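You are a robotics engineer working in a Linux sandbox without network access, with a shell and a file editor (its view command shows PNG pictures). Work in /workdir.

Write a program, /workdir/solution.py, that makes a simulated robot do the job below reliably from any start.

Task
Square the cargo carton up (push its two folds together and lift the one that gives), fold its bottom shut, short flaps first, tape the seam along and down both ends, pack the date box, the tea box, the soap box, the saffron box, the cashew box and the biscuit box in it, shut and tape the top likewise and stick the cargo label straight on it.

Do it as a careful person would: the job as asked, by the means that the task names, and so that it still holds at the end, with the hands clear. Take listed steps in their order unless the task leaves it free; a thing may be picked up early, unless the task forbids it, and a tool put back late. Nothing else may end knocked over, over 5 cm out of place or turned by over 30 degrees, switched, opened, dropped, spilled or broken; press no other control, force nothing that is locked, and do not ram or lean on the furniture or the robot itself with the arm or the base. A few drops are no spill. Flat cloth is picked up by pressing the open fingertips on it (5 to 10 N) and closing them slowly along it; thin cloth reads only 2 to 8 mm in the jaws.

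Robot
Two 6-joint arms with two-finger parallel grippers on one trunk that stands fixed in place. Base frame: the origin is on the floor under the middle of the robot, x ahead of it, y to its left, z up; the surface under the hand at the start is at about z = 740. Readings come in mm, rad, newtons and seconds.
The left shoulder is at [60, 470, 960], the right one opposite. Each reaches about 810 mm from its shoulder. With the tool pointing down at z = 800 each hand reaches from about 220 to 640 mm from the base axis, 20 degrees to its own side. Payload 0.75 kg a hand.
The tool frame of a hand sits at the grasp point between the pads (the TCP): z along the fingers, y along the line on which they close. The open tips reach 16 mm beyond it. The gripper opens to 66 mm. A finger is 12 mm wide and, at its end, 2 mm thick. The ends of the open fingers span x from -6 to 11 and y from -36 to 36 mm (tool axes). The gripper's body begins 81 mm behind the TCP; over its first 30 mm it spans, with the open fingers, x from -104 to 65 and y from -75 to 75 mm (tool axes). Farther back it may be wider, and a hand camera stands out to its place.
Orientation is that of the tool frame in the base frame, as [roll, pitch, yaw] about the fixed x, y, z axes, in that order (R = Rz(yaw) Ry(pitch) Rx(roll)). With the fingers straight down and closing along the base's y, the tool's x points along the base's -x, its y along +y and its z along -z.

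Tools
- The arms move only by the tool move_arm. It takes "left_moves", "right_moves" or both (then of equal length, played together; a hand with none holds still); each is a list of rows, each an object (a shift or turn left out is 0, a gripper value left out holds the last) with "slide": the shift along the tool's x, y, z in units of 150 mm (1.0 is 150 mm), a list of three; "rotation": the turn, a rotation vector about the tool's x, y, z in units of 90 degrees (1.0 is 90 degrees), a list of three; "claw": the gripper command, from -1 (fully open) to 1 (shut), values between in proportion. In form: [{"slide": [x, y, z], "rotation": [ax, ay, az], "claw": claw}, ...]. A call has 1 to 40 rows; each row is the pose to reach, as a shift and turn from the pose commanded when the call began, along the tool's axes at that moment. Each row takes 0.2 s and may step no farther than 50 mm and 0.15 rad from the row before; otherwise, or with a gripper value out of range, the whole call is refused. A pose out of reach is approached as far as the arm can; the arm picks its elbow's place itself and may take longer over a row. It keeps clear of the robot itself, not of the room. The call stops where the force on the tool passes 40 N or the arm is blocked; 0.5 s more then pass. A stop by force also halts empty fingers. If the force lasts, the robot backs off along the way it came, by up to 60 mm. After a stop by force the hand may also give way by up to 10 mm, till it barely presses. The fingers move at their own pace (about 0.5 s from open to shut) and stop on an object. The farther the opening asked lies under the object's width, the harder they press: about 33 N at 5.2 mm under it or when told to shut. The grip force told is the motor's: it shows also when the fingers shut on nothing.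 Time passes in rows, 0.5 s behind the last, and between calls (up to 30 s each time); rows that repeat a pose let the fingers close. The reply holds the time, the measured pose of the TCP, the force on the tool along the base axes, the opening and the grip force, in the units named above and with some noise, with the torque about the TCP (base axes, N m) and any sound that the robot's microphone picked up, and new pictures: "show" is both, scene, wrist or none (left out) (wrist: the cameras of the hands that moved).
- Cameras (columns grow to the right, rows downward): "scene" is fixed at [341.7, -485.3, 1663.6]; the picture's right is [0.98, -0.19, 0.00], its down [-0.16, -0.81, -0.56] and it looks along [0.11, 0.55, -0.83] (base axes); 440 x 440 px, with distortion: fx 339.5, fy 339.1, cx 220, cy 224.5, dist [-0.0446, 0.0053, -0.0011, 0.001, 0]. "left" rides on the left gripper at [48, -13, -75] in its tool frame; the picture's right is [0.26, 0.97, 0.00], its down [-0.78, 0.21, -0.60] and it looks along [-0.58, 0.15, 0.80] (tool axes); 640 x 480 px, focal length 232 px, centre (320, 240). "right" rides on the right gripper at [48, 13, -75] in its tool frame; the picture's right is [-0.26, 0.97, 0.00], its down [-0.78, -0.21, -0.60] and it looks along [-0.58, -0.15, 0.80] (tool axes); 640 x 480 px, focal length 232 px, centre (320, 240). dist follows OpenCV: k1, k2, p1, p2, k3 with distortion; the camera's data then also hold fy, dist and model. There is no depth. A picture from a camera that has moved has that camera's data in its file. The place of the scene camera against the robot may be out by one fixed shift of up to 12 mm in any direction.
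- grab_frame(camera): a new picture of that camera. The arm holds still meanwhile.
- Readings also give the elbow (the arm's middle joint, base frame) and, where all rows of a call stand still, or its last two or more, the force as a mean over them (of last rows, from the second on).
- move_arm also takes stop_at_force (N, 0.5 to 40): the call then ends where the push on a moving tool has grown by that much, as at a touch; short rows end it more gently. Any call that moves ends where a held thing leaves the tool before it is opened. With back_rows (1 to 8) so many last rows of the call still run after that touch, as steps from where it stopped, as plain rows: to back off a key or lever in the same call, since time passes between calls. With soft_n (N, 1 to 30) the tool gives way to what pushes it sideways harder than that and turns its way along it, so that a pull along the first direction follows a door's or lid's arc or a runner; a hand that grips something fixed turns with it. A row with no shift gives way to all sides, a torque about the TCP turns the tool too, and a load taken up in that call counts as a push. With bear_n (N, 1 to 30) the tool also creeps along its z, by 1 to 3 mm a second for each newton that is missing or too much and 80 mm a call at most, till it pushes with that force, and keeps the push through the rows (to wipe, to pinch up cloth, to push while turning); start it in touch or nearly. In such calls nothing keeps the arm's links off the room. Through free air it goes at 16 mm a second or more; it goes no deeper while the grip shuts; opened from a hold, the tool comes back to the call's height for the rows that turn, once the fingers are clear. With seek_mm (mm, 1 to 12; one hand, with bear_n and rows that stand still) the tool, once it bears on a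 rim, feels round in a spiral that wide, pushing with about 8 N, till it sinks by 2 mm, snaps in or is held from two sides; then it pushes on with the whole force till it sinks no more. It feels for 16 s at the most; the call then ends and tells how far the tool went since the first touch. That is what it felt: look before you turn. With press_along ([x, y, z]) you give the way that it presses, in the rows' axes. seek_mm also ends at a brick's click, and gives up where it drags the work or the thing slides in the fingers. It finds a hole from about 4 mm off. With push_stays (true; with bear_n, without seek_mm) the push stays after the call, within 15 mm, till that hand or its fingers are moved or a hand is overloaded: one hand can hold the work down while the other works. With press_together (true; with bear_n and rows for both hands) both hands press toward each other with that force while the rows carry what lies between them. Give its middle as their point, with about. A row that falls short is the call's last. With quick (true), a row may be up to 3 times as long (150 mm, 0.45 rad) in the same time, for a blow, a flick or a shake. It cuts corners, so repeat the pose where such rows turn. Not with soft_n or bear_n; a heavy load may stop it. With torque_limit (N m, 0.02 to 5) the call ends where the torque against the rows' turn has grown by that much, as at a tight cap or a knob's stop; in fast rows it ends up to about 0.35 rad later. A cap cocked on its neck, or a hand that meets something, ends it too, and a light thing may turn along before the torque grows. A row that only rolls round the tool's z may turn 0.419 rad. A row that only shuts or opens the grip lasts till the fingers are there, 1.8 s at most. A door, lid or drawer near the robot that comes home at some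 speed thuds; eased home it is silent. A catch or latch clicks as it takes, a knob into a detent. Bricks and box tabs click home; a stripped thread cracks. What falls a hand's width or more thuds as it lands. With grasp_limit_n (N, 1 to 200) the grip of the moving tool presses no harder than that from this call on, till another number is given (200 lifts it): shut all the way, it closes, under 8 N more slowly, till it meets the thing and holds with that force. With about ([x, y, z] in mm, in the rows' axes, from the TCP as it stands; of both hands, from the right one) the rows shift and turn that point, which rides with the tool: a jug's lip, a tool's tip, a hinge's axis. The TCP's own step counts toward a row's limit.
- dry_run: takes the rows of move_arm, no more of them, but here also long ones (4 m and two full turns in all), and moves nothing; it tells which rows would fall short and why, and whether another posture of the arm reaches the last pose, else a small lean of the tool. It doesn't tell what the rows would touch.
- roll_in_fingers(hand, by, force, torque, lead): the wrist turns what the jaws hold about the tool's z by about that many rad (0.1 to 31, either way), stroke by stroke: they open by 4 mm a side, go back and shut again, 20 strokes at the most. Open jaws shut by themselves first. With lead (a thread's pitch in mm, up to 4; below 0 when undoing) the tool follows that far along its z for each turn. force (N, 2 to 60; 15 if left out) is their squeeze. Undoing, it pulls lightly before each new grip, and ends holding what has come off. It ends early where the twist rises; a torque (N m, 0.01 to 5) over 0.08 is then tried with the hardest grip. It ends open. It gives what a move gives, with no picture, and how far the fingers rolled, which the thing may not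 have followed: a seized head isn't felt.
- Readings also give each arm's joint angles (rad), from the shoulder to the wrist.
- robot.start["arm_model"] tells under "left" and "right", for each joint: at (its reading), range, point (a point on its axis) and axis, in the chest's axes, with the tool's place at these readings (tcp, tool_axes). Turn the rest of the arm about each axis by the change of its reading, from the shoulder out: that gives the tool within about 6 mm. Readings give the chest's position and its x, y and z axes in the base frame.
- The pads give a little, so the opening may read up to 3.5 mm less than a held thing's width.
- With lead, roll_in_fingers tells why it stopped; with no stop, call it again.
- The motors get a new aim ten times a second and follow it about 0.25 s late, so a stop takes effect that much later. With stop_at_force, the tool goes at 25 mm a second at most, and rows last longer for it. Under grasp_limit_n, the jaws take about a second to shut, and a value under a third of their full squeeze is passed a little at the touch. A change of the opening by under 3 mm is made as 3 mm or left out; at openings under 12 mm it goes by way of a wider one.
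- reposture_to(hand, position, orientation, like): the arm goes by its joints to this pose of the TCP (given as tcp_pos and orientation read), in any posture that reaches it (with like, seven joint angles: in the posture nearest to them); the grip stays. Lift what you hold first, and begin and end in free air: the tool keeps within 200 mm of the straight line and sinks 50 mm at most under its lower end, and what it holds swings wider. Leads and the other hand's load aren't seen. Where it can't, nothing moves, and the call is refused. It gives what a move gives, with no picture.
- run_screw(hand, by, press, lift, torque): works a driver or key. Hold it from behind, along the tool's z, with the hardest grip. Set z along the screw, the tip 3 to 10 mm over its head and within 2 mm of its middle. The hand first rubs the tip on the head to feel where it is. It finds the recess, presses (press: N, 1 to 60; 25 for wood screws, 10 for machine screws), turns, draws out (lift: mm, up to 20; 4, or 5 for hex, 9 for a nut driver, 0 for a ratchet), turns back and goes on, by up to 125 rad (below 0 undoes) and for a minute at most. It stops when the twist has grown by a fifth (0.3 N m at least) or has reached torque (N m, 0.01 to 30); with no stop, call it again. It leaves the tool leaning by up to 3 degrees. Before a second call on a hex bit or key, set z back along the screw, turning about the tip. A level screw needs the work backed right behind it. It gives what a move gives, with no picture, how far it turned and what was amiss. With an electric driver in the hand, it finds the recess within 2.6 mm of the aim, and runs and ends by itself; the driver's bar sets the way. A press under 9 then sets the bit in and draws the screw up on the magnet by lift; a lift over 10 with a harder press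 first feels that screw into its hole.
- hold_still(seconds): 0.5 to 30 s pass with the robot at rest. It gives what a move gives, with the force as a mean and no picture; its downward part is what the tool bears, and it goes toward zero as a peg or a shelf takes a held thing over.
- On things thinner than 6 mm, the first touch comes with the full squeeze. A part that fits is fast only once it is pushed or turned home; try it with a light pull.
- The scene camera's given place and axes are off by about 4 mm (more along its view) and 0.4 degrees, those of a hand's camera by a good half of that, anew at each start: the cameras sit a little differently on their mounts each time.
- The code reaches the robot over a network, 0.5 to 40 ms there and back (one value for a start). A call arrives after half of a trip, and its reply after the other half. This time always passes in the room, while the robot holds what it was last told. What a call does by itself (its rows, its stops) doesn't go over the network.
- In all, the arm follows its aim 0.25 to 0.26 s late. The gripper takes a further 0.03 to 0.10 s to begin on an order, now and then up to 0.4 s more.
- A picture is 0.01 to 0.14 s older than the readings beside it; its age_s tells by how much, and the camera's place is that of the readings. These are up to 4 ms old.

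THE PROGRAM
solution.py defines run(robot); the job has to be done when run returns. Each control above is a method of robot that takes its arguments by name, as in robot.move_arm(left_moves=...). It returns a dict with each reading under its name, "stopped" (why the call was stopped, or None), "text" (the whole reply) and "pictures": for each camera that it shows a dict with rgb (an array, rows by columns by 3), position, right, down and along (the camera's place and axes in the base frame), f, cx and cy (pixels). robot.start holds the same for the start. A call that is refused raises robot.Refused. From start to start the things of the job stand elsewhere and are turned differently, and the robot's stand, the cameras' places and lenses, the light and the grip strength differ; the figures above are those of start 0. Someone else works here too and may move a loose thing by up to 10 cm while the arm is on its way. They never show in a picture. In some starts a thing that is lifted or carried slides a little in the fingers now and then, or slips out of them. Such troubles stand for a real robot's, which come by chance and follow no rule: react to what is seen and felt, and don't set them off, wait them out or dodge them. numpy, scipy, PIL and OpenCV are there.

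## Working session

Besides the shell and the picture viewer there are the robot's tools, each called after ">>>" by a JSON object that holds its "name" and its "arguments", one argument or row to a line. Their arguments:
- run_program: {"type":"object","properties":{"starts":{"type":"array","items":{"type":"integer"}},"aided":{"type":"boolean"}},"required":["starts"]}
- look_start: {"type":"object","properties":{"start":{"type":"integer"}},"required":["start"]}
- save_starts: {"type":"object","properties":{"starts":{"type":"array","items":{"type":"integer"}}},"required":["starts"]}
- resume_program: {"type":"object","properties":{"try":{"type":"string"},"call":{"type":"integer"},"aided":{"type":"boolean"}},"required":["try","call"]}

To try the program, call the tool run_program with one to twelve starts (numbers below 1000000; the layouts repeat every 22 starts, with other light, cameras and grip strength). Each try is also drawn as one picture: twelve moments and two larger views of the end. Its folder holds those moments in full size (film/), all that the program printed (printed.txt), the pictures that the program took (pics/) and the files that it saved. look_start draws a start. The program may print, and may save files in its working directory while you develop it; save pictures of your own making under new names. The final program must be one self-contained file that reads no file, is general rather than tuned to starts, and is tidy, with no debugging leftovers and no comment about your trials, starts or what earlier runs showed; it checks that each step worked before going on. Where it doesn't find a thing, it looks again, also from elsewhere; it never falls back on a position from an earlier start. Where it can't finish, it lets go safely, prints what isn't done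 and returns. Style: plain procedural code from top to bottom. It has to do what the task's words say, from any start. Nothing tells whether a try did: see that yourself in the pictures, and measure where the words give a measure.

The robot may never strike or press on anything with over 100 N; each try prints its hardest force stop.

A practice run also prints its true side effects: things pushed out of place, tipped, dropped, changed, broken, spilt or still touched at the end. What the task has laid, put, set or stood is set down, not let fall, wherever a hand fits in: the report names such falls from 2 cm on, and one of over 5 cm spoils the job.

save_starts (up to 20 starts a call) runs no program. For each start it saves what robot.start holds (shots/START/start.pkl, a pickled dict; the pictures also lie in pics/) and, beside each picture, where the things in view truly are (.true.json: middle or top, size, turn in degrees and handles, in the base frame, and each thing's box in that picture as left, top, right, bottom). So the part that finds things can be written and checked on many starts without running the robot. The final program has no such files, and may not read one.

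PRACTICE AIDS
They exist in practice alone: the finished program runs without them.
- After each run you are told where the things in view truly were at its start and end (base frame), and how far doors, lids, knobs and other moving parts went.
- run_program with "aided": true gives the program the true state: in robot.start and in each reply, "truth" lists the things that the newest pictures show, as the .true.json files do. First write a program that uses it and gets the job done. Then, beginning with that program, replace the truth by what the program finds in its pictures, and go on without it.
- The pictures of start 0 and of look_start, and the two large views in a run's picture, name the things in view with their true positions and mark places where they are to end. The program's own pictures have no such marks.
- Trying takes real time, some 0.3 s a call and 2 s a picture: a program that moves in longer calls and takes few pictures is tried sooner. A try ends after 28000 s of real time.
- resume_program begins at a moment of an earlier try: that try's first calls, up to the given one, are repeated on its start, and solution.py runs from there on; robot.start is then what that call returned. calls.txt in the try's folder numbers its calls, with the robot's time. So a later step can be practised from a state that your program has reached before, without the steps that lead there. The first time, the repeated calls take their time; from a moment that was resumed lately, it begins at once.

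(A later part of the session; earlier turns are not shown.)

```bash
cd /workdir; cat src/p3.py src/p4.py
```

```text
# ---------------------------------------------------------------- finding the things

# for each way that a thing may lie: what the pictures show of it, its colours and their least share, its masks and its headings
THINGS = {name: [(box_blocks(size), (name,), 0.14, on_table, range(0, 180, 10)) for size in ((a, b, c), (a, c, b))]
          for name, (a, b, c) in BOXES.items()}
THINGS['gun'] = [(gun_blocks(HANDLE + HUB_FACE), ('red',), 0.6, red_on_rest, range(0, 360, 10)),
                 (gun_blocks(HANDLE + ROLL + NOSE + PLATE, 1), ('red', 'tape'), 0.2, gun_on_table, range(0, 360, 10))]
THINGS['gun'] += [(gun_blocks(HANDLE + ROLL + NOSE, lie), ('red', 'tape'), 0.4, gun_on_table, range(0, 360, 10)) for lie in (2, 3, 4)]
THINGS['label'] = [(LABEL, ('white',), 0.3, white_on_rest, range(-60, 61, 10))]
THINGS['leaflet'] = [(LEAFLET, ('white',), 0.14, white_on_table, range(-40, 41, 5))]
THINGS['carton'] = [(flat_blocks(FLAT_SKEW), ('brown',), 0.14, card_on_table, range(-50, 51, 3))]
STANCES = [(81, 3, 128, -67, 40, -98), (72, -4, 130, -58, 29, -105), (28, -10, 143, 85, 27, -39), (-36, -31, 149, 56, 89, 14),
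           (31, -15, 147, 88, 26, 90), (-3, 34, 83, 58, 91, 129), (79, 29, 87, -48, 61, 64), (68, 10, 117, -54, 37, 63)]
HAND_DOUBT = [2, 1.5, 1.5, 4, 4, 4, 1.5, 1.5, 1.5, 0.2, 0.2, 0.2]
SCENE_DOUBT = [7, 7, 7, 0.3, 0.3, 0.3]


def beside(place, x, y, z):
    """A point given from a place on the table."""
    return np.array([place[0], place[1], TABLE]) + rz(place[2]) @ [x, y, z]


def blocks_of(name, place):
    lie = LIE.get(name, 0)
    if name == 'gun':
        return placed(gun_blocks(HANDLE + ROLL[::3] + NOSE, lie), place)
    return placed(THINGS[name][lie][0] + (FEEDER if name == 'label' else []), place)


def note_place(name, place):
    PLACE[name], ROOM[name] = np.array(place[:3], float), blocks_of(name, place)


def note_carton(**news):
    CARTON.update(news)
    ROOM['carton'] = carton_blocks(**CARTON)


def calibrate():
    """Work out the offsets of joints and cameras from views of the flat carton."""
    def offsets(values):
        return {'left': values[3:15], 'right': values[15:27], 'scene': values[27:]}

    flat = blocks, _, _, masks, _ = THINGS['carton'][0]
    for hand in HANDS[::-1]:
        park(hand)
    for _ in range(3):
        views = shoot('scene')
        for hand in HANDS:
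            for stance in STANCES:
                play({hand: route(hand, np.array(stance, float), 66)}, {hand: 66}, free=True)
                views += shoot(hand)
            park(hand)
        place = find(views[:1], *flat, find(views[:1], *flat)[1])[1]
        before, after = (find(scene, *flat, place)[1] for scene in (views[:1], shoot('scene')))
        if norm(after - before) > 5:
            continue
        values = fit(views, lambda v: placed(blocks, v), np.r_[place, np.zeros(30)], [30, 30, 6] + 2 * HAND_DOUBT + SCENE_DOUBT,
                     masks, (60, 40, 25, 10, 4, 3), 12.0, lambda v: [camera(view, offsets(v)) for view in views])
        CAL.update(offsets(values))
        for hand in HANDS:
            resync(hand)
        if all(agreement([view for view in views if view['name'] == name], placed(blocks, values), masks) > 0.75 for name in CAL):
            note_place('carton', values)
            return
    need(False, 'the views of the flat carton do not agree')


def sweep(hand, variant=0):
    """Views of the hand's half of the table."""
    views = []
    for x in (260, 440, 620):
        spot = np.array([x, -MIRROR[hand] * (380, 200, 520)[variant], TABLE])
        views += look(hand, spot + [(320 - x) * 0.6, 0, 340], spot, (0, 1, 0))
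    return views


def look_at(hand, name, place):
    """A near view of a thing from above."""
    spot = np.mean([c for c, _, _ in blocks_of(name, place)[:2]], 0)
    towards = (SHOULDER[hand] - spot) * [0.2, 0.2, 0]
    return look(hand, spot + towards + (260 if name == 'gun' else 210) * UP, spot, rz(place[2])[:, 0])


def recognise(name, views, near):
    """Score, place and lie of a thing in the views."""
    others = [b for other in THINGS if other != name and other in PLACE for b in ROOM.get(other, ())]
    best = find(views, *THINGS[name][0], near, others) + (0,)
    for lie in range(1, len(THINGS[name])):
        if best[0] < 0.8:
            score, place = find(views, *THINGS[name][lie], near, others)
            best = max(best, (score - 0.05, place, lie), key=lambda x: x[0])
    return best


def locate(name, hand, views=()):
    """Find a thing in the views or, if they are unclear or show it tipped over, in new ones. Tells how far it was off."""
    known, lay = PLACE.get(name), LIE.get(name, 0)
    score, place, lie = recognise(name, views, known)
    finds = [(score if lie == lay else min(score, 0.5), place, lie)]
    for attempt in range(6):
        score, place, LIE[name] = finds[-1]
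        if score > 0.6:
            break
        views = sweep(hand, attempt // 2) + shoot('scene') if attempt % 2 else look_at(hand, name, place)
        finds.append(recognise(name, views, known if attempt % 2 else place))
    score, place, LIE[name] = max(finds, key=lambda x: x[0])
    need(score > 0.42, 'the %s is nowhere to be seen' % name)
    if known is not None:
        place[2] = known[2] + wrap(place[2] - known[2], 180 if name in BOXES else 360)
    note_place(name, place)
    return np.inf if known is None or LIE[name] != lay else norm(place - known)


def come_over(name, paths, gap, leeway=13):
    """Bring the hands to the starts of their paths and look again. Tells whether the thing still lies where it was."""
    for hand, path in paths.items():
        travel(hand, *path, gap=gap)
    hover = aim_of(hand)
    if locate(name, hand, shoot('scene', *paths)) > leeway:
        return False
    PLACE.setdefault(name + ' at first', PLACE[name])
    if aim_of(hand) is not hover:
        travel(hand, *path, gap=gap)
    return missed(hand) < 15


def survey():
    for hand in HANDS:
        ARM[hand] = {}
        carry(hand)
        resync(hand)
    ROOM['table'] = [block((700, 0, TABLE - 20), np.eye(3), (500, 900, 20))]
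    ROOM['unseen'] = [block((700, 0, TABLE), np.eye(3), (500, 900, 80))]
    ROOM['leaflet'] = [block((900, 0, TABLE), np.eye(3), (240, 340, 270))]
    calibrate()
    views = sweep('left') + sweep('right') + shoot('scene')
    by_the_wall = search(views, [(LEAFLET, lambda view: colour(view, 'white'))], range(-25, 26, 5), (720, 0), (140, 400))
    score, place = find(views, *THINGS['leaflet'][0], by_the_wall)
    if score > 0.35:
        note_place('leaflet', place)
    for name in ('gun', 'label'):
        locate(name, 'right', views)
    park('right')
    for name in BOXES:
        locate(name, 'left', views)
    del ROOM['unseen']


def see_carton(lies=False):
    """Bring the carton's place and skew up to date, searching for it if need be. Tells the angles of the upper flaps."""
    old = dict(CARTON)

    def state(values):
        if lies:
            return dict(old, **dict(zip(('middle', 'axes', 'skew'), lying(*values[:4]))))
        return dict(old, middle=np.r_[values[:2], old['middle'][2]], axes=rz(values[2]), skew=values[3], upper=values[4:])

    def model(values):
        return carton_blocks(**state(values))

    braced = max(old['upper'][0], old['upper'][2], *old['lower']) > 75
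    if lies:
        guess, doubt = np.r_[PLACE['carton'], old['skew']], [20, 20, 6, 20]
    else:
        guess = np.r_[old['middle'][:2], heading(old['axes']), 0 if braced else old['skew'], old['upper']]
        doubt = [20, 20, 6, 1.5 if braced else 6] + [8 if angle < 80 else 1 for angle in old['upper']]

    def fitted(skew=None):
        start = guess.copy()
        if skew is not None:
            start[3] = skew
            shape = [(c - TABLE * UP, R, half) for c, R, half in model(np.r_[0, 0, 0, start[3:]])]
            start[:3] = search(views, [(shape, lambda view: colour(view, 'brown') - colour(view, 'table'))],
                               guess[2] + np.arange(-48, 49, 6), guess[:2], (160, 160))
        values = fit(views, model, start, doubt, card_in_room, (20, 10, 5, 3))
        return agreement(views, model(values), card_in_room), values

    views = [without_loads(view) for view in shoot('scene', *HANDS)]
    for attempt in range(3):
        score, values = fitted()
        if score < 0.75:
            skews = (0, 30, 60, FLAT_SKEW) if lies else (guess[3],)
            score, values = max([(score, values)] + [fitted(skew) for skew in skews], key=lambda x: x[0])
        if score > 0.62:
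            PLACE['carton'] = values[:3]
            note_carton(**dict(state(values), upper=old['upper']))
            return values[4:]
        for hand in HANDS:
            if attempt < 2 and not len(ARM[hand]['held']) and not norm(aim_of(hand)[2]):
                views += map(without_loads, look(hand, old['middle'] + [-100 * attempt, -220 * MIRROR[hand], 300], old['middle']))
    need(False, 'the carton is not to be seen as it should be')


def lack_of_room(hand, poses, gap, without=(), wanted=12):
    """How badly the poses suit an arm: zero if it follows them at ease and keeps clear of the room."""
    run = best_run(hand, poses)[1]
    if run is None:
        return 1000.0
    stretch = max(norm(turn_of(pose[1].T @ eased(hand, pose)[1])) for pose in poses)
    return strain(run) + 2 * stretch + sum(max(0, wanted - room_for(hand, q, gap, without + HANDS)) for q in run)


def crowding(blocks, wanted=15, own='carton'):
    """By how much the blocks of a thing come too near to the other things."""
    others = BEAM + [b for name, thing in ROOM.items() if name not in (own, 'table') for b in thing]
    return max(0, wanted - min(distances(points_of(a, (-1, 1), 3), b).min() for a, b in ((blocks, others), (others, blocks))))


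# ---------------------------------------------------------------- squaring the carton and standing it up

ON_FLAPS, ON_BOTTOM = TABLE + 136.8, TABLE + 52.5   # the height of the carton's middle
WORK_PLACE, PACK_PLACE = (399, -40, 146), (398, 10, 90)


def drag(name, goal, spots, force, gap=66, rise=0):
    """Slide a thing over the table; spots tells where the fingertips press on it or, with no force, push at it as they rise."""
    start = PLACE[name]

    def press(hand, slant, share, lift=0, push=0):
        way = beside(start, *spots[hand]) - SHOULDER[hand]
        place = start + (goal - start) * share
        axes = tilted(atan2(way[1], way[0]) + (place[2] - start[2]) / 2 + slant[1], slant[0])
        pull = unit(beside(goal, *spots[hand]) - beside(start, *spots[hand])) * min(share, 0.4)
        return at(beside(place, *spots[hand]) + (lift + rise * share) * UP, axes, TIP, push * (pull - UP))

    def cost(hand, slant):
        poses = [press(hand, slant, 0, 50)] + [press(hand, slant, share) for share in (0, 0.25, 0.5, 0.75, 1)]
        off_pads = 2 * max(0, slant[0] - 35) if name in BOXES else max(0, slant[0] - 52) / 2
        return slant[0] / 50 + off_pads + abs(slant[1]) / 10 + lack_of_room(hand, poses, gap, (name, 'table'))

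    choices = [(tilt, swing) for tilt in range(10, 71, 5) for swing in (0, -20, 20)]
    slants = {hand: min(choices, key=lambda slant: cost(hand, slant)) for hand in spots}

    def station(*where):
        return {hand: press(hand, slants[hand], *where) for hand in spots}

    if not come_over(name, {hand: [station(0, 50)[hand], station(0)[hand], station(1)[hand]] for hand in spots}, gap, 25):
        return
    start = PLACE[name]
    glide_both([station(0, 12)], free=True)
    glide_both([station(0), station(0, 0, force)], step=5)
    glide_both([station(0.5, 0, force), station(1, 0, force), station(1), station(1, 12)], step=8)
    glide_both([station(1, 70)], step=20, free=True)
    note_place(name, goal)
    locate(name, list(spots)[-1], shoot('scene', *spots))


def better_place(name, near, cost, turns):
    """The place, not far from near and with a clear way from there, at which a thing costs least to take."""
    def total(goal):
        in_the_way = sum(crowding(blocks_of(name, near + (goal - near) * share), 4, name) for share in (0.3, 0.6, 1))
        return cost(goal) + abs(goal[2] - near[2]) / 10 + 2 * in_the_way

    return cheapest([near + [x, y, angle] for x in range(-200, 101, 20) for y in range(-120, 121, 20) for angle in turns], near, total, 25)


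def left_fold(place, y, z, push=NO_PUSH, tilt=28):
    """Shut fingertips beside the lying carton's left fold."""
    return at(beside(place, 0, 125 + y, z), tilted(place[2] - 90, tilt, -90), TIP, rz(place[2]) @ push)


def right_fold(place, angle, y=0, z=0, push=NO_PUSH):
    """Shut fingertips in the right fold when its wall has risen by angle."""
    point = beside(place, 0, y - 120 - 170 * cos(angle), z + 1.5 + 170 * sin(angle))
    return at(point, tilted(place[2] + 90, np.interp(angle, [0, 90, 140], [26, 42, 36]), 90), TIP, rz(place[2]) @ push)


def pinch(middle, axes, skew, back=0):
    """The left hand's hold on the long bottom flap of side 3."""
    return at(middle + axes @ (side_of(skew, 3)[0] + 112 * UP), axes @ frame((-sin(18), 0, -cos(18)), (1, 0, 0)), (2, 0, back))


def in_the_middle(place):
    """Where the open carton gets to when it is pushed sideways to the middle of the table."""
    return np.r_[beside(place, 0, min(0, 10 - place[1]), 0)[:2], place[2]]


def squaring_cost(place):
    middle = in_the_middle(place)
    arc = [right_fold(place, 0, -16), right_fold(place, 45), right_fold(place, 88), right_fold(middle, 88), right_fold(middle, 138)]
    cost = crowding(placed(flat_blocks(FLAT_SKEW), place), 10) + crowding(placed(flat_blocks(-45), middle), 10)
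    cost += lack_of_room('left', [left_fold(place, 3, 0), left_fold(place, -15, 52, tilt=50)], 0, ('carton', 'table'))
    cost += lack_of_room('right', arc, 0, ('carton', 'table'))
    return cost + lack_of_room('left', [pinch(*lying(*middle, 0), back) for back in (60, 0)], 36, ('carton',), 16)


def make_room():
    """Slide the flat carton to where both folds can be got at and it can be opened past square."""
    for _ in range(3):
        start = PLACE['carton']
        places = [start] + [np.array([x, y, a], float) for x in range(420, 541, 20) for y in range(50, 171, 20) for a in (-12, 0, 12)]
        costs = [squaring_cost(place) + norm(place - start) / 40 for place in places]
        goal = places[int(np.argmin(costs))]
        if costs[0] < min(costs) + 3 or norm(goal - start) < 8:
            return
        drag('carton', goal, {'left': (0, 60, 9), 'right': (0, -210, 13)}, 6)


def table_under(hand, pose):
    """Press on the table at a pose and tell by how much the hand's height reads too high there."""
    glide(hand, moved(pose, 8 * UP), step=10, free=True)
    glide(hand, pose, pose[:2] + (-5 * UP,), step=3)
    return pose_of(hand)[0][2] - pose[0][2]


def open_tube(higher):
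    """Push the folds together till the right one gives, lift it and fold the carton over past square."""
    place, start = PLACE['carton'], max(2, 90 - CARTON['skew'])
    flat = start < 8
    arc = [right_fold(place, a) for a in np.linspace(start, 88, 5)] + [right_fold(in_the_middle(place), a) for a in (88, 113, 138)]
    travel('left', left_fold(place, 3, 50), left_fold(place, 3, 0), left_fold(in_the_middle(place), 0, 52, tilt=50), gap=0)
    travel('right', right_fold(place, start, -22, 50), *arc, gap=0)
    see_carton(lies=True)
    if norm(PLACE['carton'] - place) > 8:
        return
    place = PLACE['carton']
    low = table_under('left', left_fold(place, 3, 0))
    high = higher + (table_under('right', right_fold(place, 0, -16, -1.5)) if flat else 0)
    glide('right', right_fold(place, start, -16, high + 4 * flat), step=4)
    glide('right', right_fold(place, start, -10, high), step=3, free=True)
    place = np.r_[beside(place, 0, 4, 0)[:2], place[2]]

    def squeeze(angle, force):
        way = unit([0, 240 + 170 * cos(angle), -170 * sin(angle)])
        return {'left': left_fold(place, -1, low, -force * way - 3 * UP),
                'right': right_fold(place, angle, -2, high * max(0, 1 - angle / 30), force * way)}

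    def prop(angle, down):
        return {'left': left_fold(place, -2 - 52 * cos(angle) / sin(angle), 52, (0, -3, 0), 50),
                'right': right_fold(place, angle, -2, push=(0, 3, -down))}

    ramp_up = ((2, 0), (2, 6), (2, 14), (8, 18), (14, 18), (20, 15), (30, 12), (45, 8), (60, 6), (68, 5))
    rising = [squeeze(angle, force) for angle, force in ramp_up if angle >= start]
    glide_both([squeeze(start, 0), *rising, prop(74, 3), prop(84, 3)], step=5)
    place = in_the_middle(place)
    glide_both([prop(84, 3), prop(96, 8)], step=8)
    glide_both([{'left': left_fold(place, 40, 70, tilt=50), 'right': right_fold(place, 100, push=-8 * UP)}], step=6)
    glide('left', left_fold(place, 90, 150), left_fold(place, 205, 200), step=20, free=True)
    glide('right', *[right_fold(place, angle, push=-np.interp(angle, [100, 125], [8, 3]) * UP) for angle in range(102, 139, 6)], step=6)
    wait(6)
    glide('right', *[right_fold(place, angle, z=(138 - angle) / 4) for angle in range(130, 79, -10)], step=8)
    glide('right', right_fold(place, 80, -50, 70), step=20, free=True)
    PLACE['carton'] = place
    note_carton(skew=5)
    see_carton(lies=True)


def square():
    make_room()
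    note_carton(**dict(zip(('middle', 'axes', 'skew'), lying(*PLACE['carton'], FLAT_SKEW))), upper=(0,) * 4, lower=(0,) * 4)
    for higher in (0, 0, 2, -2, 4):
        open_tube(higher)
        if abs(CARTON['skew']) < 15:
            return
    need(False, 'the carton does not stay open')


def find_fallen_carton():
    """See whether the carton has come to lie or to stand, and where."""
    park('left')
    views = shoot('scene') + look('left', CARTON['middle'] + [-80, 180, 330], CARTON['middle'])
    on_side = find(views, flat_blocks(5), ('brown',), 0.14, card_in_room, range(-80, 81, 5))
    on_flaps = find(views, carton_blocks((ON_FLAPS - TABLE) * UP, np.eye(3), 5), ('brown',), 0.14, card_in_room, range(55, 235, 5))
    place = PLACE['carton'] = max(on_side, on_flaps, key=lambda x: x[0])[1]
    note_carton(middle=np.r_[place[:2], ON_FLAPS], axes=rz(place[2]), skew=5)
    see_carton(lies=on_side[0] > on_flaps[0])


def carry_by_flap(goal, lift):
    """Take the open carton by a flap and stand it at goal with its bottom up."""
    skew = CARTON['skew']
    start, end = at(CARTON['middle'], CARTON['axes']), at(np.r_[goal[:2], ON_FLAPS], rz(goal[2]))
    way = [between(moved(start, lift * UP), moved(end, min(lift, 55) * UP), k / 8) for k in range(9)]
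    poses = [pinch(*pose[:2], skew) for pose in [start] + way + [end]]
    hover = pinch(*start[:2], skew, 60)
    travel('left', hover, *poses, gap=36)
    see_carton(lies=start[1][2, 2] < 0.5)
    if norm(CARTON['middle'] - start[0]) > 15:
        return
    poses[0] = pinch(CARTON['middle'], CARTON['axes'], CARTON['skew'])
    settle('left')
    glide('left', poses[0])
    grip('left', 0)
    if gap_of('left') < 0.4:
        grip('left', 36)
        glide('left', hover)
        return
    ARM['left']['taken'] = poses[0]
    carry('left', [(0, 0, 0, 1)], 1.3, (0, -87, 112))
    held = glide('left', *poses[1:-1], step=10) and glide('left', moved(poses[-1], 10 * UP), step=8)
    carry('left')
    if held:
        glide('left', moved(poses[-1], -2 * UP), step=4)
    grip('left', 36)
    glide('left', moved(aim_of('left'), -60 * aim_of('left')[1][:, 2]), free=True)
    note_carton(middle=end[0], axes=end[1])
    if held:
        see_carton()
    else:
        find_fallen_carton()


def off_from(goal):
    """How far the carton is from a place; a degree counts as 3 mm."""
    return norm(np.r_[CARTON['middle'][:2] - goal[:2], 3 * wrap(heading(CARTON['axes']) - goal[2])])


def free_place(x, y, angle):
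    """The place near x, y at which the standing carton keeps clear of the other things."""
    places = [np.array([x + dx, y + dy, angle], float) for dx in (0, -10, 10, 20) for dy in range(-40, 61, 10)]
    return min(places, key=lambda place: norm(place - [x, y, angle]) / 4
               + crowding(carton_blocks(np.r_[place[:2], ON_FLAPS], rz(angle), 0), 22))


def stand_up():
    goal = free_place(*WORK_PLACE)
    park('right')
    for _ in range(5):
        stands = CARTON['axes'][2, 2] > 0.5
        if stands and off_from(goal) < 16:
            return
        carry_by_flap(goal, 15 if stands else 90)
    need(False, 'the carton does not stand where it can be worked on')
```

```bash
cd /workdir; cat src/p6.py src/p7.py src/p9.py
```

```text
# ---------------------------------------------------------------- taping

HANGING = tilted(0, 52, 180).T                             # the gun's axes in the tool, once it hangs in the jaws
ON_SEAM = np.array([[-1.0, 0, 0], [0, 0, 1], [0, 1, 0]])   # its axes in the carton's, with the handle level
GUN_BALLS = [(230, -35, 0, 28), (200, -10, 0, 35), (125, 26, 0, 60), (40, 0, 0, 20), (-50, 0, 0, 20)]
ON_EDGE = (2, 3, 4)                                        # their numbers among the ways that the gun may lie
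END, TAIL = 135.5, 52                                      # where the roller's middle is on an end wall; how far down it goes


def on_handle(x):
    """A point of the lying gun's handle, from the point of the table under its hub."""
    return GUN_LIES[LIE['gun']][0] @ ([x, 0, 0] - HUB) + 27 * UP


def gun_grasp(place, lift=0, back=0):
    return at(beside(place, *on_handle(35) + lift * UP), tilted(place[2], 42, 180), (0, 0, back))


def rolling_over(place):
    """The poses that roll a gun which lies upside down about its hub till it tips, and the one that is clear of it then."""
    turns = [rz(place[2]) @ ry(np.interp(angle, [0, 60], [10, 32])) @ rx(angle) for angle in range(0, 131, 10)]
    poses = [at(beside(place, 0, 0, 64) + axes @ [-87, HUB[1], -6], axes @ HANGING.T) for axes in turns]
    return poses + [moved(poses[-1], -125 * poses[-1][1][:, 2])]


def gun_path(place):
    return [gun_grasp(place, 50, 40), gun_grasp(place)] + (rolling_over(place)[::2] if LIE['gun'] else [gun_grasp(place, 150)])


def gun_grasp_cost(place, margin=0):
    """How badly the gun's place suits the right arm, even if it should lie farther off by margin."""
    place = place + np.r_[margin * unit(place[:2] - SHOULDER['right'][:2]), 0]
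    near_edge = max(0, SHOULDER['right'][1] - 30 - place[1])
    return lack_of_room('right', gun_path(place), 44, ('gun', 'table')) + crowding(blocks_of('gun', place), 15, 'gun') + near_edge


def swing_cost(place, goal):
    """By how much the handle is beyond easy reach while the gun, dragged to the goal, is swung round there."""
    ends = [beside(np.r_[goal[:2], angle], *on_handle(-35)) for angle in np.linspace(place[2], goal[2], 4)]
    return (goal[2] != place[2]) * max(0, max(norm((end - SHOULDER['right'])[:2]) for end in ends) - 680) / 2


def slide_gun(goal):
    """One stroke towards a place: tip the gun over if it stands on edge, else drag its hub there, else swing its handle round."""
    place = PLACE['gun']
    if LIE['gun'] in ON_EDGE:
        drag('gun', np.r_[beside(place, 0, -85, 0)[:2], place[2]], {'right': (0, 48, 58)}, 0, 0, 65)
    elif norm(goal[:2] - place[:2]) > 18:
        drag('gun', np.r_[goal[:2], place[2]], {'right': (0, 0, 54)}, 10, 56)
    else:
        angle = np.clip(wrap(goal[2] - place[2]), -45, 45)
        side = math.copysign(1, angle)
        drag('gun', place + [0, 0, angle + 6 * side], {'right': on_handle(-35) + [0, 28 * side, 0]}, 0, 0)


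def make_gun_handy():
    """Tip, drag and swing the gun till it lies well for the right hand, or as well as it can."""
    for _ in range(8):
        place, lie = PLACE['gun'], LIE['gun']
        if lie in ON_EDGE:
            slide_gun(place)
            continue
        if gun_grasp_cost(place) <= 6:
            return
        goal = better_place('gun', place, lambda goal: gun_grasp_cost(goal, 15) + swing_cost(place, goal), range(-180, 180, 15))
        if not norm(goal - place):
            return
        for _ in range(6):
            slide_gun(goal)
            if LIE['gun'] != lie or norm(PLACE['gun'] - goal) < 20 or gun_grasp_cost(PLACE['gun']) <= 6:
                break
    need(LIE['gun'] not in ON_EDGE, 'the tape gun cannot be laid flat')


def roll_gun_over(place):
    *arc, clear = rolling_over(place)
    carry('right', weight=3.0, lever=HANGING @ [65, -10, 0])
    glide('right', *arc, moved(arc[-1], -6 * UP), step=6)
    carry('right')
    grip('right', 66)
    glide('right', clear, step=6)
    draw_back('right')
    note_place('gun', place)
    locate('gun', 'right', shoot('scene', 'right'))


def see_gun():
    """Measure with the hand's own camera how the gun lies in the jaws. Tells whether it is there."""
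    point, axes, _ = pose_of('right')

    def lie(values):
        own = turn(values[:3]) @ HANGING
        return own @ [-38, 0, 6] + values[3:], own

    def model(values):
        handle, own = lie(values)
        return [(point + axes @ (handle + own @ c), axes @ own @ R, half) for c, R, half in HANDLE + HUB_FACE]

    views = shoot('right')
    guess = GUN.get('values', np.zeros(6)) * [0, 1, 0, 1, 0, 1]
    GUN['values'] = fit(views, model, guess, [1.5, 8, 1.5, 8, 1.5, 8], red_on_rest, (50, 25, 10, 4), 4.0)
    handle, own = lie(GUN['values'])
    GUN.update(roller=handle + own @ ROLLER, axes=own)
    carry('right', [(*(handle + own @ ball[:3]), ball[3]) for ball in GUN_BALLS], 4.0, handle + own @ [100, 10, 0], GUN['roller'])
    return gap_of('right') > 8 and agreement(views, model(GUN['values']), red_on_rest, 4.0) > 0.4


def take_gun():
    """Take the gun by its handle, after rolling it over if it lies upside down."""
    for attempt in range(12):
        make_gun_handy()
        if not come_over('gun', {'right': gun_path(PLACE['gun'])}, 44):
            continue
        place = PLACE['gun']
        glide('right', gun_grasp(place, 22, 20), free=True)
        if feel_to('right', gun_grasp(place, 4), 15 + 2 * attempt, free=True):
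            settle('right')
            grip('right', 0, grasp_limit_n=200)
        if 12 < gap_of('right') < 36 and LIE['gun']:
            roll_gun_over(place)
            continue
        if 12 < gap_of('right') < 36:
            ARM['right']['taken'] = aim_of('right')
            carry('right', [(0, 0, 0, 1)], 4.0, HANGING @ [65, 10, 0])
            glide('right', gun_grasp(place, 24), step=5)
            glide('right', gun_grasp(place, 150))
            GUN.clear()
            if see_gun():
                del ROOM['gun']
                return
            if gap_of('right') > 8:
                glide('right', gun_grasp(place, 4), step=8)
            carry('right')
        grip('right', 44)
        glide('right', moved(aim_of('right'), 20 * (UP - aim_of('right')[1][:, 2])), gun_grasp(place, 150, 40), free=True)
    need(False, 'the tape gun cannot be picked up')


def put_gun_down():
    """Lay the gun as near to its first place as the arm can take it up again, or find it if it falls. Tells whether it got there."""
    place = PLACE['gun at first']
    if gun_grasp_cost(place) > 6:
        place = better_place('gun', place, lambda goal: gun_grasp_cost(goal, 10), (0,))
    shift = GUN['roller'] - GUN['axes'] @ (ROLLER - [38, 0, -6])
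    down = [at(pose[0], pose[1], shift) for pose in (gun_grasp(place, lift) for lift in (120, 45, 4))]
    held = gap_of('right') > 8 and travel('right', *down) and glide('right', down[1])
    carry('right')
    if held:
        glide('right', down[2], step=5)
        grip('right', 44)
        glide('right', *[moved(down[2], lift * UP - back * down[2][1][:, 2]) for lift, back in ((21, 20), (86, 40))], free=True)
    else:
        grip('right', 44)
        wait(2)
    point, axes, _ = pose_of('right')
    note_place('gun', place if held else np.r_[(point + axes @ HANGING @ (HUB - [38, 0, -6]))[:2], heading(axes @ HANGING)])
    locate('gun', 'right', shoot('scene', 'right'))
    return norm(PLACE['gun'][:2] - place[:2]) < 100


def roller_pose(x, z, slope, along=0, down=0, y=0):
    """The gun with its roller at x, y, z from the middle of the top, pushing along the seam and down."""
    axes = CARTON['axes'] @ ry(-slope) @ ON_SEAM @ GUN['axes'].T
    return at(on_top(x, y, z), axes, GUN['roller'], CARTON['axes'] @ [along, 0, -down])


def roll(*points, step=6):
    need(glide('right', *[roller_pose(*point) for point in points], step=step), 'the tape gun was held up')
    point, axes, _ = pose_of('right')
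    return (point + axes @ GUN['roller'] - on_top(0, 0, 0)) @ CARTON['axes']


def across_seam(z, down=0):
    """The left hand's open fingertips on both long flaps."""
    return at(on_top(88, 0, z), lean(35, 0, 180), (4, 0, 16), -down * UP)


def beside_seam(z, down=0):
    return at(on_top(10, -58, z), lean(15, -32), TIP, -down * UP)


def lay_tape():
    """Roll up the far end, along the seam and down the near end while the left hand holds the carton."""
    whole = [(-165, 25, 78), (-150, -TAIL, 82), (-END, 20, 78), (0, 12, 78), (102, 12, 76), (104, 12, 38), (END, -TAIL, 38), (160, -76, 70)]
    travel('left', across_seam(75), across_seam(0), gap=66)
    need(travel('right', *[roller_pose(*point) for point in whole]) and see_gun(), 'the tape gun slipped')
    see_carton()
    glide('left', across_seam(50), free=True)
    glide('left', across_seam(42), across_seam(34, 14), across_seam(0, 20), across_seam(0, 24), step=6)
    need(missed('left') < 15, 'the long flaps cannot be pressed shut')
    note_carton(upper=(90,) * 4)
    glide('right', roller_pose(-160, -TAIL + 2, 80), roller_pose(-150, -TAIL, 80), step=8, free=True)
    see_carton()
    x = roll((-END, -TAIL, 82), (-END, -TAIL, 82, 9))[0]
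    need(abs(x + 128) < 17, 'the roller does not meet the far end')
    roll((x, -TAIL, 82, 9), (x, -5, 72, 9))
    roll((x, 2, 72, 9), (x, 12, 75, 4), (x + 3, 22, 78), (x + 26, 22, 78), step=4)
    need(see_gun(), 'the tape gun slipped')
    z = roll((x + 27, 14, 78), (x + 27, 14, 78, 0, 9))[2]
    need(abs(z - 13) < 12, 'the roller does not meet the top')
    roll((x + 35, z, 78, 3, 9), (15, z, 80, 3, 9))
    glide('left', across_seam(3), across_seam(20), at(on_top(150, -60, 70), across_seam(0)[1]), step=10, free=True)
    travel('left', moved(beside_seam(60), CARTON['axes'] @ [-20, -72, 0]), beside_seam(0), gap=0)
    need(see_gun(), 'the tape gun slipped')
    z = roll((102, z, 76, 3, 9), (104, z - 2, 38, 2, 8))[2]
    glide('left', beside_seam(30), beside_seam(0), beside_seam(0, 20), step=10)
    roll((114, z + 2, 38, 4, 7), step=3)
    roll((118, z + 2, 38, 4), (140, z, 39, 3), (141, z - 18, 39, 2), step=4)
    x = roll((END, z - 20, 38), (END, z - 20, 38, -9), step=3)[0]
    need(abs(x - 124) < 16, 'the roller does not meet the near end')
    roll((x, z - 12 - TAIL, 38, -9, 1), step=4)
    roll((x + 2, -TAIL, 48, -5), (x + 14, -60, 54, -2), (x + 20, -68, 58, -2), (x + 22, -74, 62, -2),
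         (x + 24, -76, 70, -2), (x + 40, -74, 70))
    roll((175, -20, 75))
    glide('left', beside_seam(2), beside_seam(30), moved(beside_seam(70), CARTON['axes'] @ [10, -72, 0]), step=10, free=True)
    park('left')


def shows_tape(view, points):
    """Whether most of the points are in the tape's colour or, where it glares, lighter and redder than the bare card beside them."""
    bare = project(view, np.vstack([points + y * CARTON['axes'][:, 1] for y in (-48, 48)]))
    weights = sample(colour(view, 'card'), bare) + 1e-6
    hue, light = (np.average(sample(view[key], bare), weights=weights) for key in ('hue', 'light'))
    view['colours']['glare'] = ramp(np.abs(view['hue'] - hue + 11), 9, 7) * ramp(view['light'], 1.02 * light, 1.06 * light)
    return share_of([view], ('tape', 'glare') if weights.sum() > 4 else ('tape',), points) > 0.5


def tape_holds():
    """Whether the pictures show tape along the seam and down both ends; if not, it gets a second look from elsewhere."""
    near, far, above = [], [], []
    for y, z in ((70, 110), (10, 180)):
        near += look('left', on_top(250, -y, z), on_top(100, 0, -10))
        far += look('right', on_top(-250, y, z), on_top(-100, 0, -10))
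        see_carton()
        park('left')
        above += shoot('scene')
        strips = [(near + far + above, [on_top(x + dx, y, 0) for dx in range(0, 51, 10) for y in (-9, 9)]) for x in (-115, -55, 5, 65)]
        strips += [(views, [on_top(x, y, z) for z in (-12, -22, -32) for y in (-9, 0, 9)]) for views, x in ((near, 123.5), (far, -123.5))]
        if all(any(shows_tape(view, np.array(points)) for view in views) for views, points in strips):
            return True
    return False


def tape_seam():
    taped = False
    for _ in range(7):
        take_gun()
        try:
            if not taped:
                lay_tape()
        except RuntimeError as trouble:
            print('Taping is broken off, as %s.' % trouble)
            for hand in HANDS:
                draw_back(hand)
            park('left')
        laid_down = put_gun_down()
        taped = tape_holds()
        if taped and laid_down:
            return
    need(taped, 'the tape is not all along the seam and down both ends')


def return_gun():
    """Slide the gun back to where it lay at first, if it had to be pulled nearer."""
    def off():
        return 100 * LIE['gun'] + max(norm(beside(PLACE['gun'], *spot) - beside(home, *spot)) for spot in ((0, 0, 0), -HUB))

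    home = PLACE['gun at first']
    for _ in range(8):
        if off() > 28:
            slide_gun(home)
    need(off() < 42, 'the tape gun is not back in its place')


# ---------------------------------------------------------------- turning the carton over and packing it

DIAGONAL = 29.0   # from the seam to the line through two upright edges
# the quarters of the carton: place along it, side, the hand's lean along it and the grasp's offset from the box's middle
SLOTS = [(55, 1, 0, -9), (55, -1, 0, -9), (-48, 1, 27, 8), (-48, -1, 27, 8)]


def on_edge(hand, middle, azimuth, pitch, roll, over=0, force=0, back=0):
    """Open fingers round an upright edge of the carton, which has turned by over about the line between the hands."""
    line = rz(azimuth)[:, 0]
    inwards = line * MIRROR[hand]
    axes = turn(-line * over) @ turn(np.cross(UP, inwards) * pitch) @ frame(inwards, UP) @ rz(roll)
    return at(middle - inwards * (123 + back), axes, TIP, force * inwards)


def turn_over():
    """Hold the carton between two opposite edges and stand it on its taped bottom."""
    goal = free_place(*PACK_PLACE)

    def station(z, over, pitches, force=0, back=0):
        start = np.r_[CARTON['middle'][:2], heading(CARTON['axes']) % 360 - DIAGONAL]
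        x, y, azimuth = start + (goal + [0, 0, DIAGONAL] - start) * over / 180
        return {hand: on_edge(hand, np.array([x, y, z]), azimuth, pitch, roll, over, force, back)
                for hand, pitch, roll in zip(HANDS, pitches, (168, 0))}

    def swing():
        return [station(932, over, (0, (45 if over < 90 else -25) * cos(over) ** 2), 9) for over in range(0, 181, 5)]

    high, low, first, last = ON_FLAPS - 32, ON_BOTTOM + 32, (15, 45), (-38, -35)
    for hand in HANDS:
        way = [station(880, 0, first, 0, 65), station(high, 0, first)] + swing()[::3] + [station(low, 180, last)]
        travel(hand, *[poses[hand] for poses in way], gap=66)
    see_carton()
    glide_both([station(high, 0, first, 0, 45)], free=True)
    glide_both([station(high, 0, first, 0, 12)], step=10, free=True)
    glide_both([station(high, 0, first), station(high, 0, first, 9)], step=3)
    need(max(missed(hand) for hand in HANDS) < 14, 'the hands do not meet the carton\'s edges')
    glide_both([station(870, 0, first, 9)], step=5)
    glide_both(swing(), step=8)
    glide_both([station(890, 180, (-10, -35), 9), station(low + 21, 180, last, 9)], step=8)
    glide_both([station(low, 180, last, 9)], step=4)
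    glide_both([station(low + 2, 180, last), station(low + 4, 180, last, 0, 15), station(low + 36, 180, last, 0, 60)], step=6)
    note_carton(middle=np.r_[goal[:2], ON_BOTTOM], axes=rz(goal[2]), skew=0, upper=(0,) * 4, lower=(90,) * 4)
    see_carton()


def slide_carton():
    """Slide the upright carton between two opposite edges to where it can be shut and taped."""
    goal = free_place(*WORK_PLACE)

    def station(share, z, force=0, back=0):
        start = np.r_[CARTON['middle'][:2], heading(CARTON['axes']) % 360]
        x, y, angle = start + (goal - start) * share
        return {hand: on_edge(hand, np.array([x, y, z]), angle - DIAGONAL, pitch, 180, 0, force, back)
                for hand, pitch in zip(HANDS, (30, 59))}

    for _ in range(3):
        if off_from(goal) < 16:
            return
        for hand in HANDS:
            travel(hand, station(0, 860, 0, 65)[hand], *[station(k / 10, 820)[hand] for k in range(11)], gap=66)
        see_carton()
        glide_both([station(0, 820, 0, 45)], free=True)
        glide_both([station(0, 820, 0, 12)], step=10, free=True)
        glide_both([station(0, 820), station(0, 820, 8)], step=3)
        glide_both([station(k / 20, 820, 8) for k in range(1, 21)])
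        glide_both([station(1, 820), station(1, 822, 0, 15), station(1, 865, 0, 60)], step=6)
        note_carton(middle=np.r_[goal[:2], ON_BOTTOM], axes=rz(goal[2]))
        see_carton()
    need(off_from(goal) < 25, 'the carton does not stand where it can be shut')


def size_of(name):
    """Length, width and height of a box as it lies, and the height of its grasp."""
    length, width, height = 2 * THINGS[name][LIE[name]][0][0][2]
    return length, width, height, height - 3 if height > 25 else height + 1


def box_grasp(name, slot, place, across, lift=0):
    point = beside(place, slot[3], -TIP[2] * sin(across), size_of(name)[3] + lift)
    return at(point, rz(place[2]) @ rx(across) @ ry(slot[2]) @ DOWN)


def best_grasp(name, slot, place):
    """Cost, half turn and sideways lean of the easiest grasp of a box."""
    best = (np.inf, 0, 0)
    for across in (0, 5, -5, 10, -10, 15, -15, 20, -20):
        for half_turn in (0, 180) if (across / 4) ** 2 < best[0] else ():
            poses = [box_grasp(name, slot, place + [0, 0, half_turn], across, lift) for lift in (70, 0)]
            cost = (across / 4) ** 2 + lack_of_room('left', poses, 66, (name, 'table'), 8) + min(best_run('left', poses)[0], 20) / 2
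            best = min(best, (cost, half_turn, across))
    return best


def take_box(name, slot):
    """Take a box by its long sides, after sliding it if the hand cannot get at it."""
    for attempt in range(8):
        place, (length, width, height, level) = PLACE[name], size_of(name)
        cost, half_turn, across = best_grasp(name, slot, place)
        if cost > 24:
            goal = better_place(name, place, lambda goal: best_grasp(name, slot, goal)[0], (-30, 0, 30))
            if best_grasp(name, slot, goal)[0] < cost - 5:
                drag(name, goal, {'left': (0, 0, height)}, 5, min(24, width - 12))
                continue
        if not come_over(name, {'left': [box_grasp(name, slot, place + [0, 0, half_turn], across, lift) for lift in (70, 20, 0)]}, 66):
            continue
        place = PLACE[name] + [0, 0, half_turn]
        hold = box_grasp(name, slot, place, across)
        glide('left', moved(hold, 28 * UP), free=True)
        if feel_to('left', hold, 15 + 2 * attempt):
            grip('left', 0, grasp_limit_n=12)
        if abs(gap_of('left') - width) < 8:
            axes, ARM['left']['taken'] = (ry(slot[2]) @ DOWN).T, hold
            carry('left', [(*(axes @ [x - slot[3], 0, height / 2 - level]), 32) for x in (20 - length / 2, 0, length / 2 - 20)], 1.0)
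            clear_of_stand = moved(hold, [max(0, 300 - place[0]) / 2, 0, 90])
            if glide('left', moved(hold, 20 * UP), step=6) and glide('left', clear_of_stand) and gap_of('left') > width - 8:
                del ROOM[name]
                return
            carry('left')
        grip('left', 66)
        glide('left', moved(hold, 90 * UP), free=True)
    need(False, 'the %s box cannot be picked up' % name)


def lay_box(name, slot, base):
    """Lower the held box past the flaps onto base, leaning the hand so that it fits in. Tells whether the box got there."""
    (x, side, along, offset), (_, width, _, level) = slot, size_of(name)
    y = side * min(29 + base / 6, 35)
    across = 0.6 * y
    floor = TABLE + 7.5 + base + level * cos(across) + width / 2 * sin(abs(across))

    def spot(y, z, share=1.0):
        return at(on_top(x + offset, y, z - on_top(0, 0, 0)[2]), CARTON['axes'] @ rx(share * across) @ ry(along) @ DOWN)

    if not travel('left', moved(spot(0, 995, 0), (215 - x) * CARTON['axes'][:, 0]), spot(0, 995, 0), spot(y, 900), spot(y, floor)):
        return False
    see_carton()
    if not glide('left', spot(0, 995, 0), spot(5 * side, 960, 0.2), step=20, free=True) or gap_of('left') < width - 8:
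        return False
    low = min(floor + 22, 848)
    if glide('left', spot(y + 8 * side, 900), spot(y + 8 * side, 868), spot(y - 6 * side, 848), spot(y - 6 * side, low), step=10):
        glide('left', spot(y, floor + 12), spot(y, floor), step=4)
    held = gap_of('left') > width - 8
    carry('left')
    grip('left', min(66, width + 14))
    glide('left', spot(y - side, max(floor + 25, pose_of('left')[0][2])), spot(y, 880), spot(0, 965, 0), step=15, free=True)
    return held


def look_inside(bases):
    """For each box, how much of each quarter of the carton shows its colour."""
    travel('left', at(on_top(35, 0, 125), lean(0, 0)), gap=66)
    views = shoot('left')
    quarters = [block(on_top(x, 42 * side, base - 68), CARTON['axes'], (45, 32, 0)) for (x, side, _, _), base in zip(SLOTS, bases)]
    return {name: np.array([share_of(views, (name,), points_of([quarter], (0,), 14)) for quarter in quarters]) for name in BOXES}


def pack():
    """Lay each box in the lowest quarter and see it there. One that slips is picked up again, unless it has fallen in."""
    park('right')
    bases = np.zeros(len(SLOTS))
    shares = look_inside(bases)
    for name in BOXES:
        for attempt in range(8):
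            need(attempt < 7, 'the %s box keeps slipping' % name)
            number = np.flatnonzero(bases <= bases.min() + 8)[0]
            take_box(name, SLOTS[number])
            laid = lay_box(name, SLOTS[number], bases[number])
            carry('left')
            under_hand = np.r_[pose_of('left')[0][:2], PLACE[name][2]]
            before, shares = shares, look_inside(bases)
            gain = shares[name] - before[name]
            if laid and gain[number] > 0.02:
                bases[number] += size_of(name)[2]
                break
            if gain.max() > 0.07:
                bases[gain > 0.4 * gain.max()] += BOXES[name][2] + 6
                break
            note_place(name, under_hand)
            locate(name, 'left')
    grip('left', 66, grasp_limit_n=200)


# ---------------------------------------------------------------- the job

def let_go():
    """Put back what the hands hold, open them and draw them away."""
    for hand in HANDS:
        try:
            resync(hand)
            if len(ARM[hand]['held']):
                travel(hand, moved(ARM[hand]['taken'], 80 * UP), ARM[hand]['taken'])
                glide(hand, ARM[hand]['taken'], step=6)
            carry(hand)
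            grip(hand, min(66, gap_of(hand) + 20))
            draw_back(hand)
            park(hand)
        except Exception as trouble:
            print('The %s hand is not drawn away: %s' % (hand, trouble))


STEPS = [('finding the things', survey), ('squaring the carton', square), ('standing it bottom up', stand_up),
         ('shutting the bottom', shut_flaps), ('taping the bottom', tape_seam), ('turning it over', turn_over),
         ('packing', pack), ('turning it for shutting', slide_carton), ('shutting the top', shut_flaps), ('taping the top', tape_seam),
         ('labelling', label_carton), ('putting the tape gun back', return_gun)]


def run(robot):
    LINK.update(robot=robot, reply=robot.start)
    for number, (_, step) in enumerate(STEPS):
        try:
            step()
        except Exception as trouble:
            print('Stopped, as %s. Not done: %s.' % (trouble, ', '.join(name for name, _ in STEPS[number:])))
            let_go()
            return
    for hand in HANDS:
        park(hand)
    print('The carton is packed, taped and labelled.')
```

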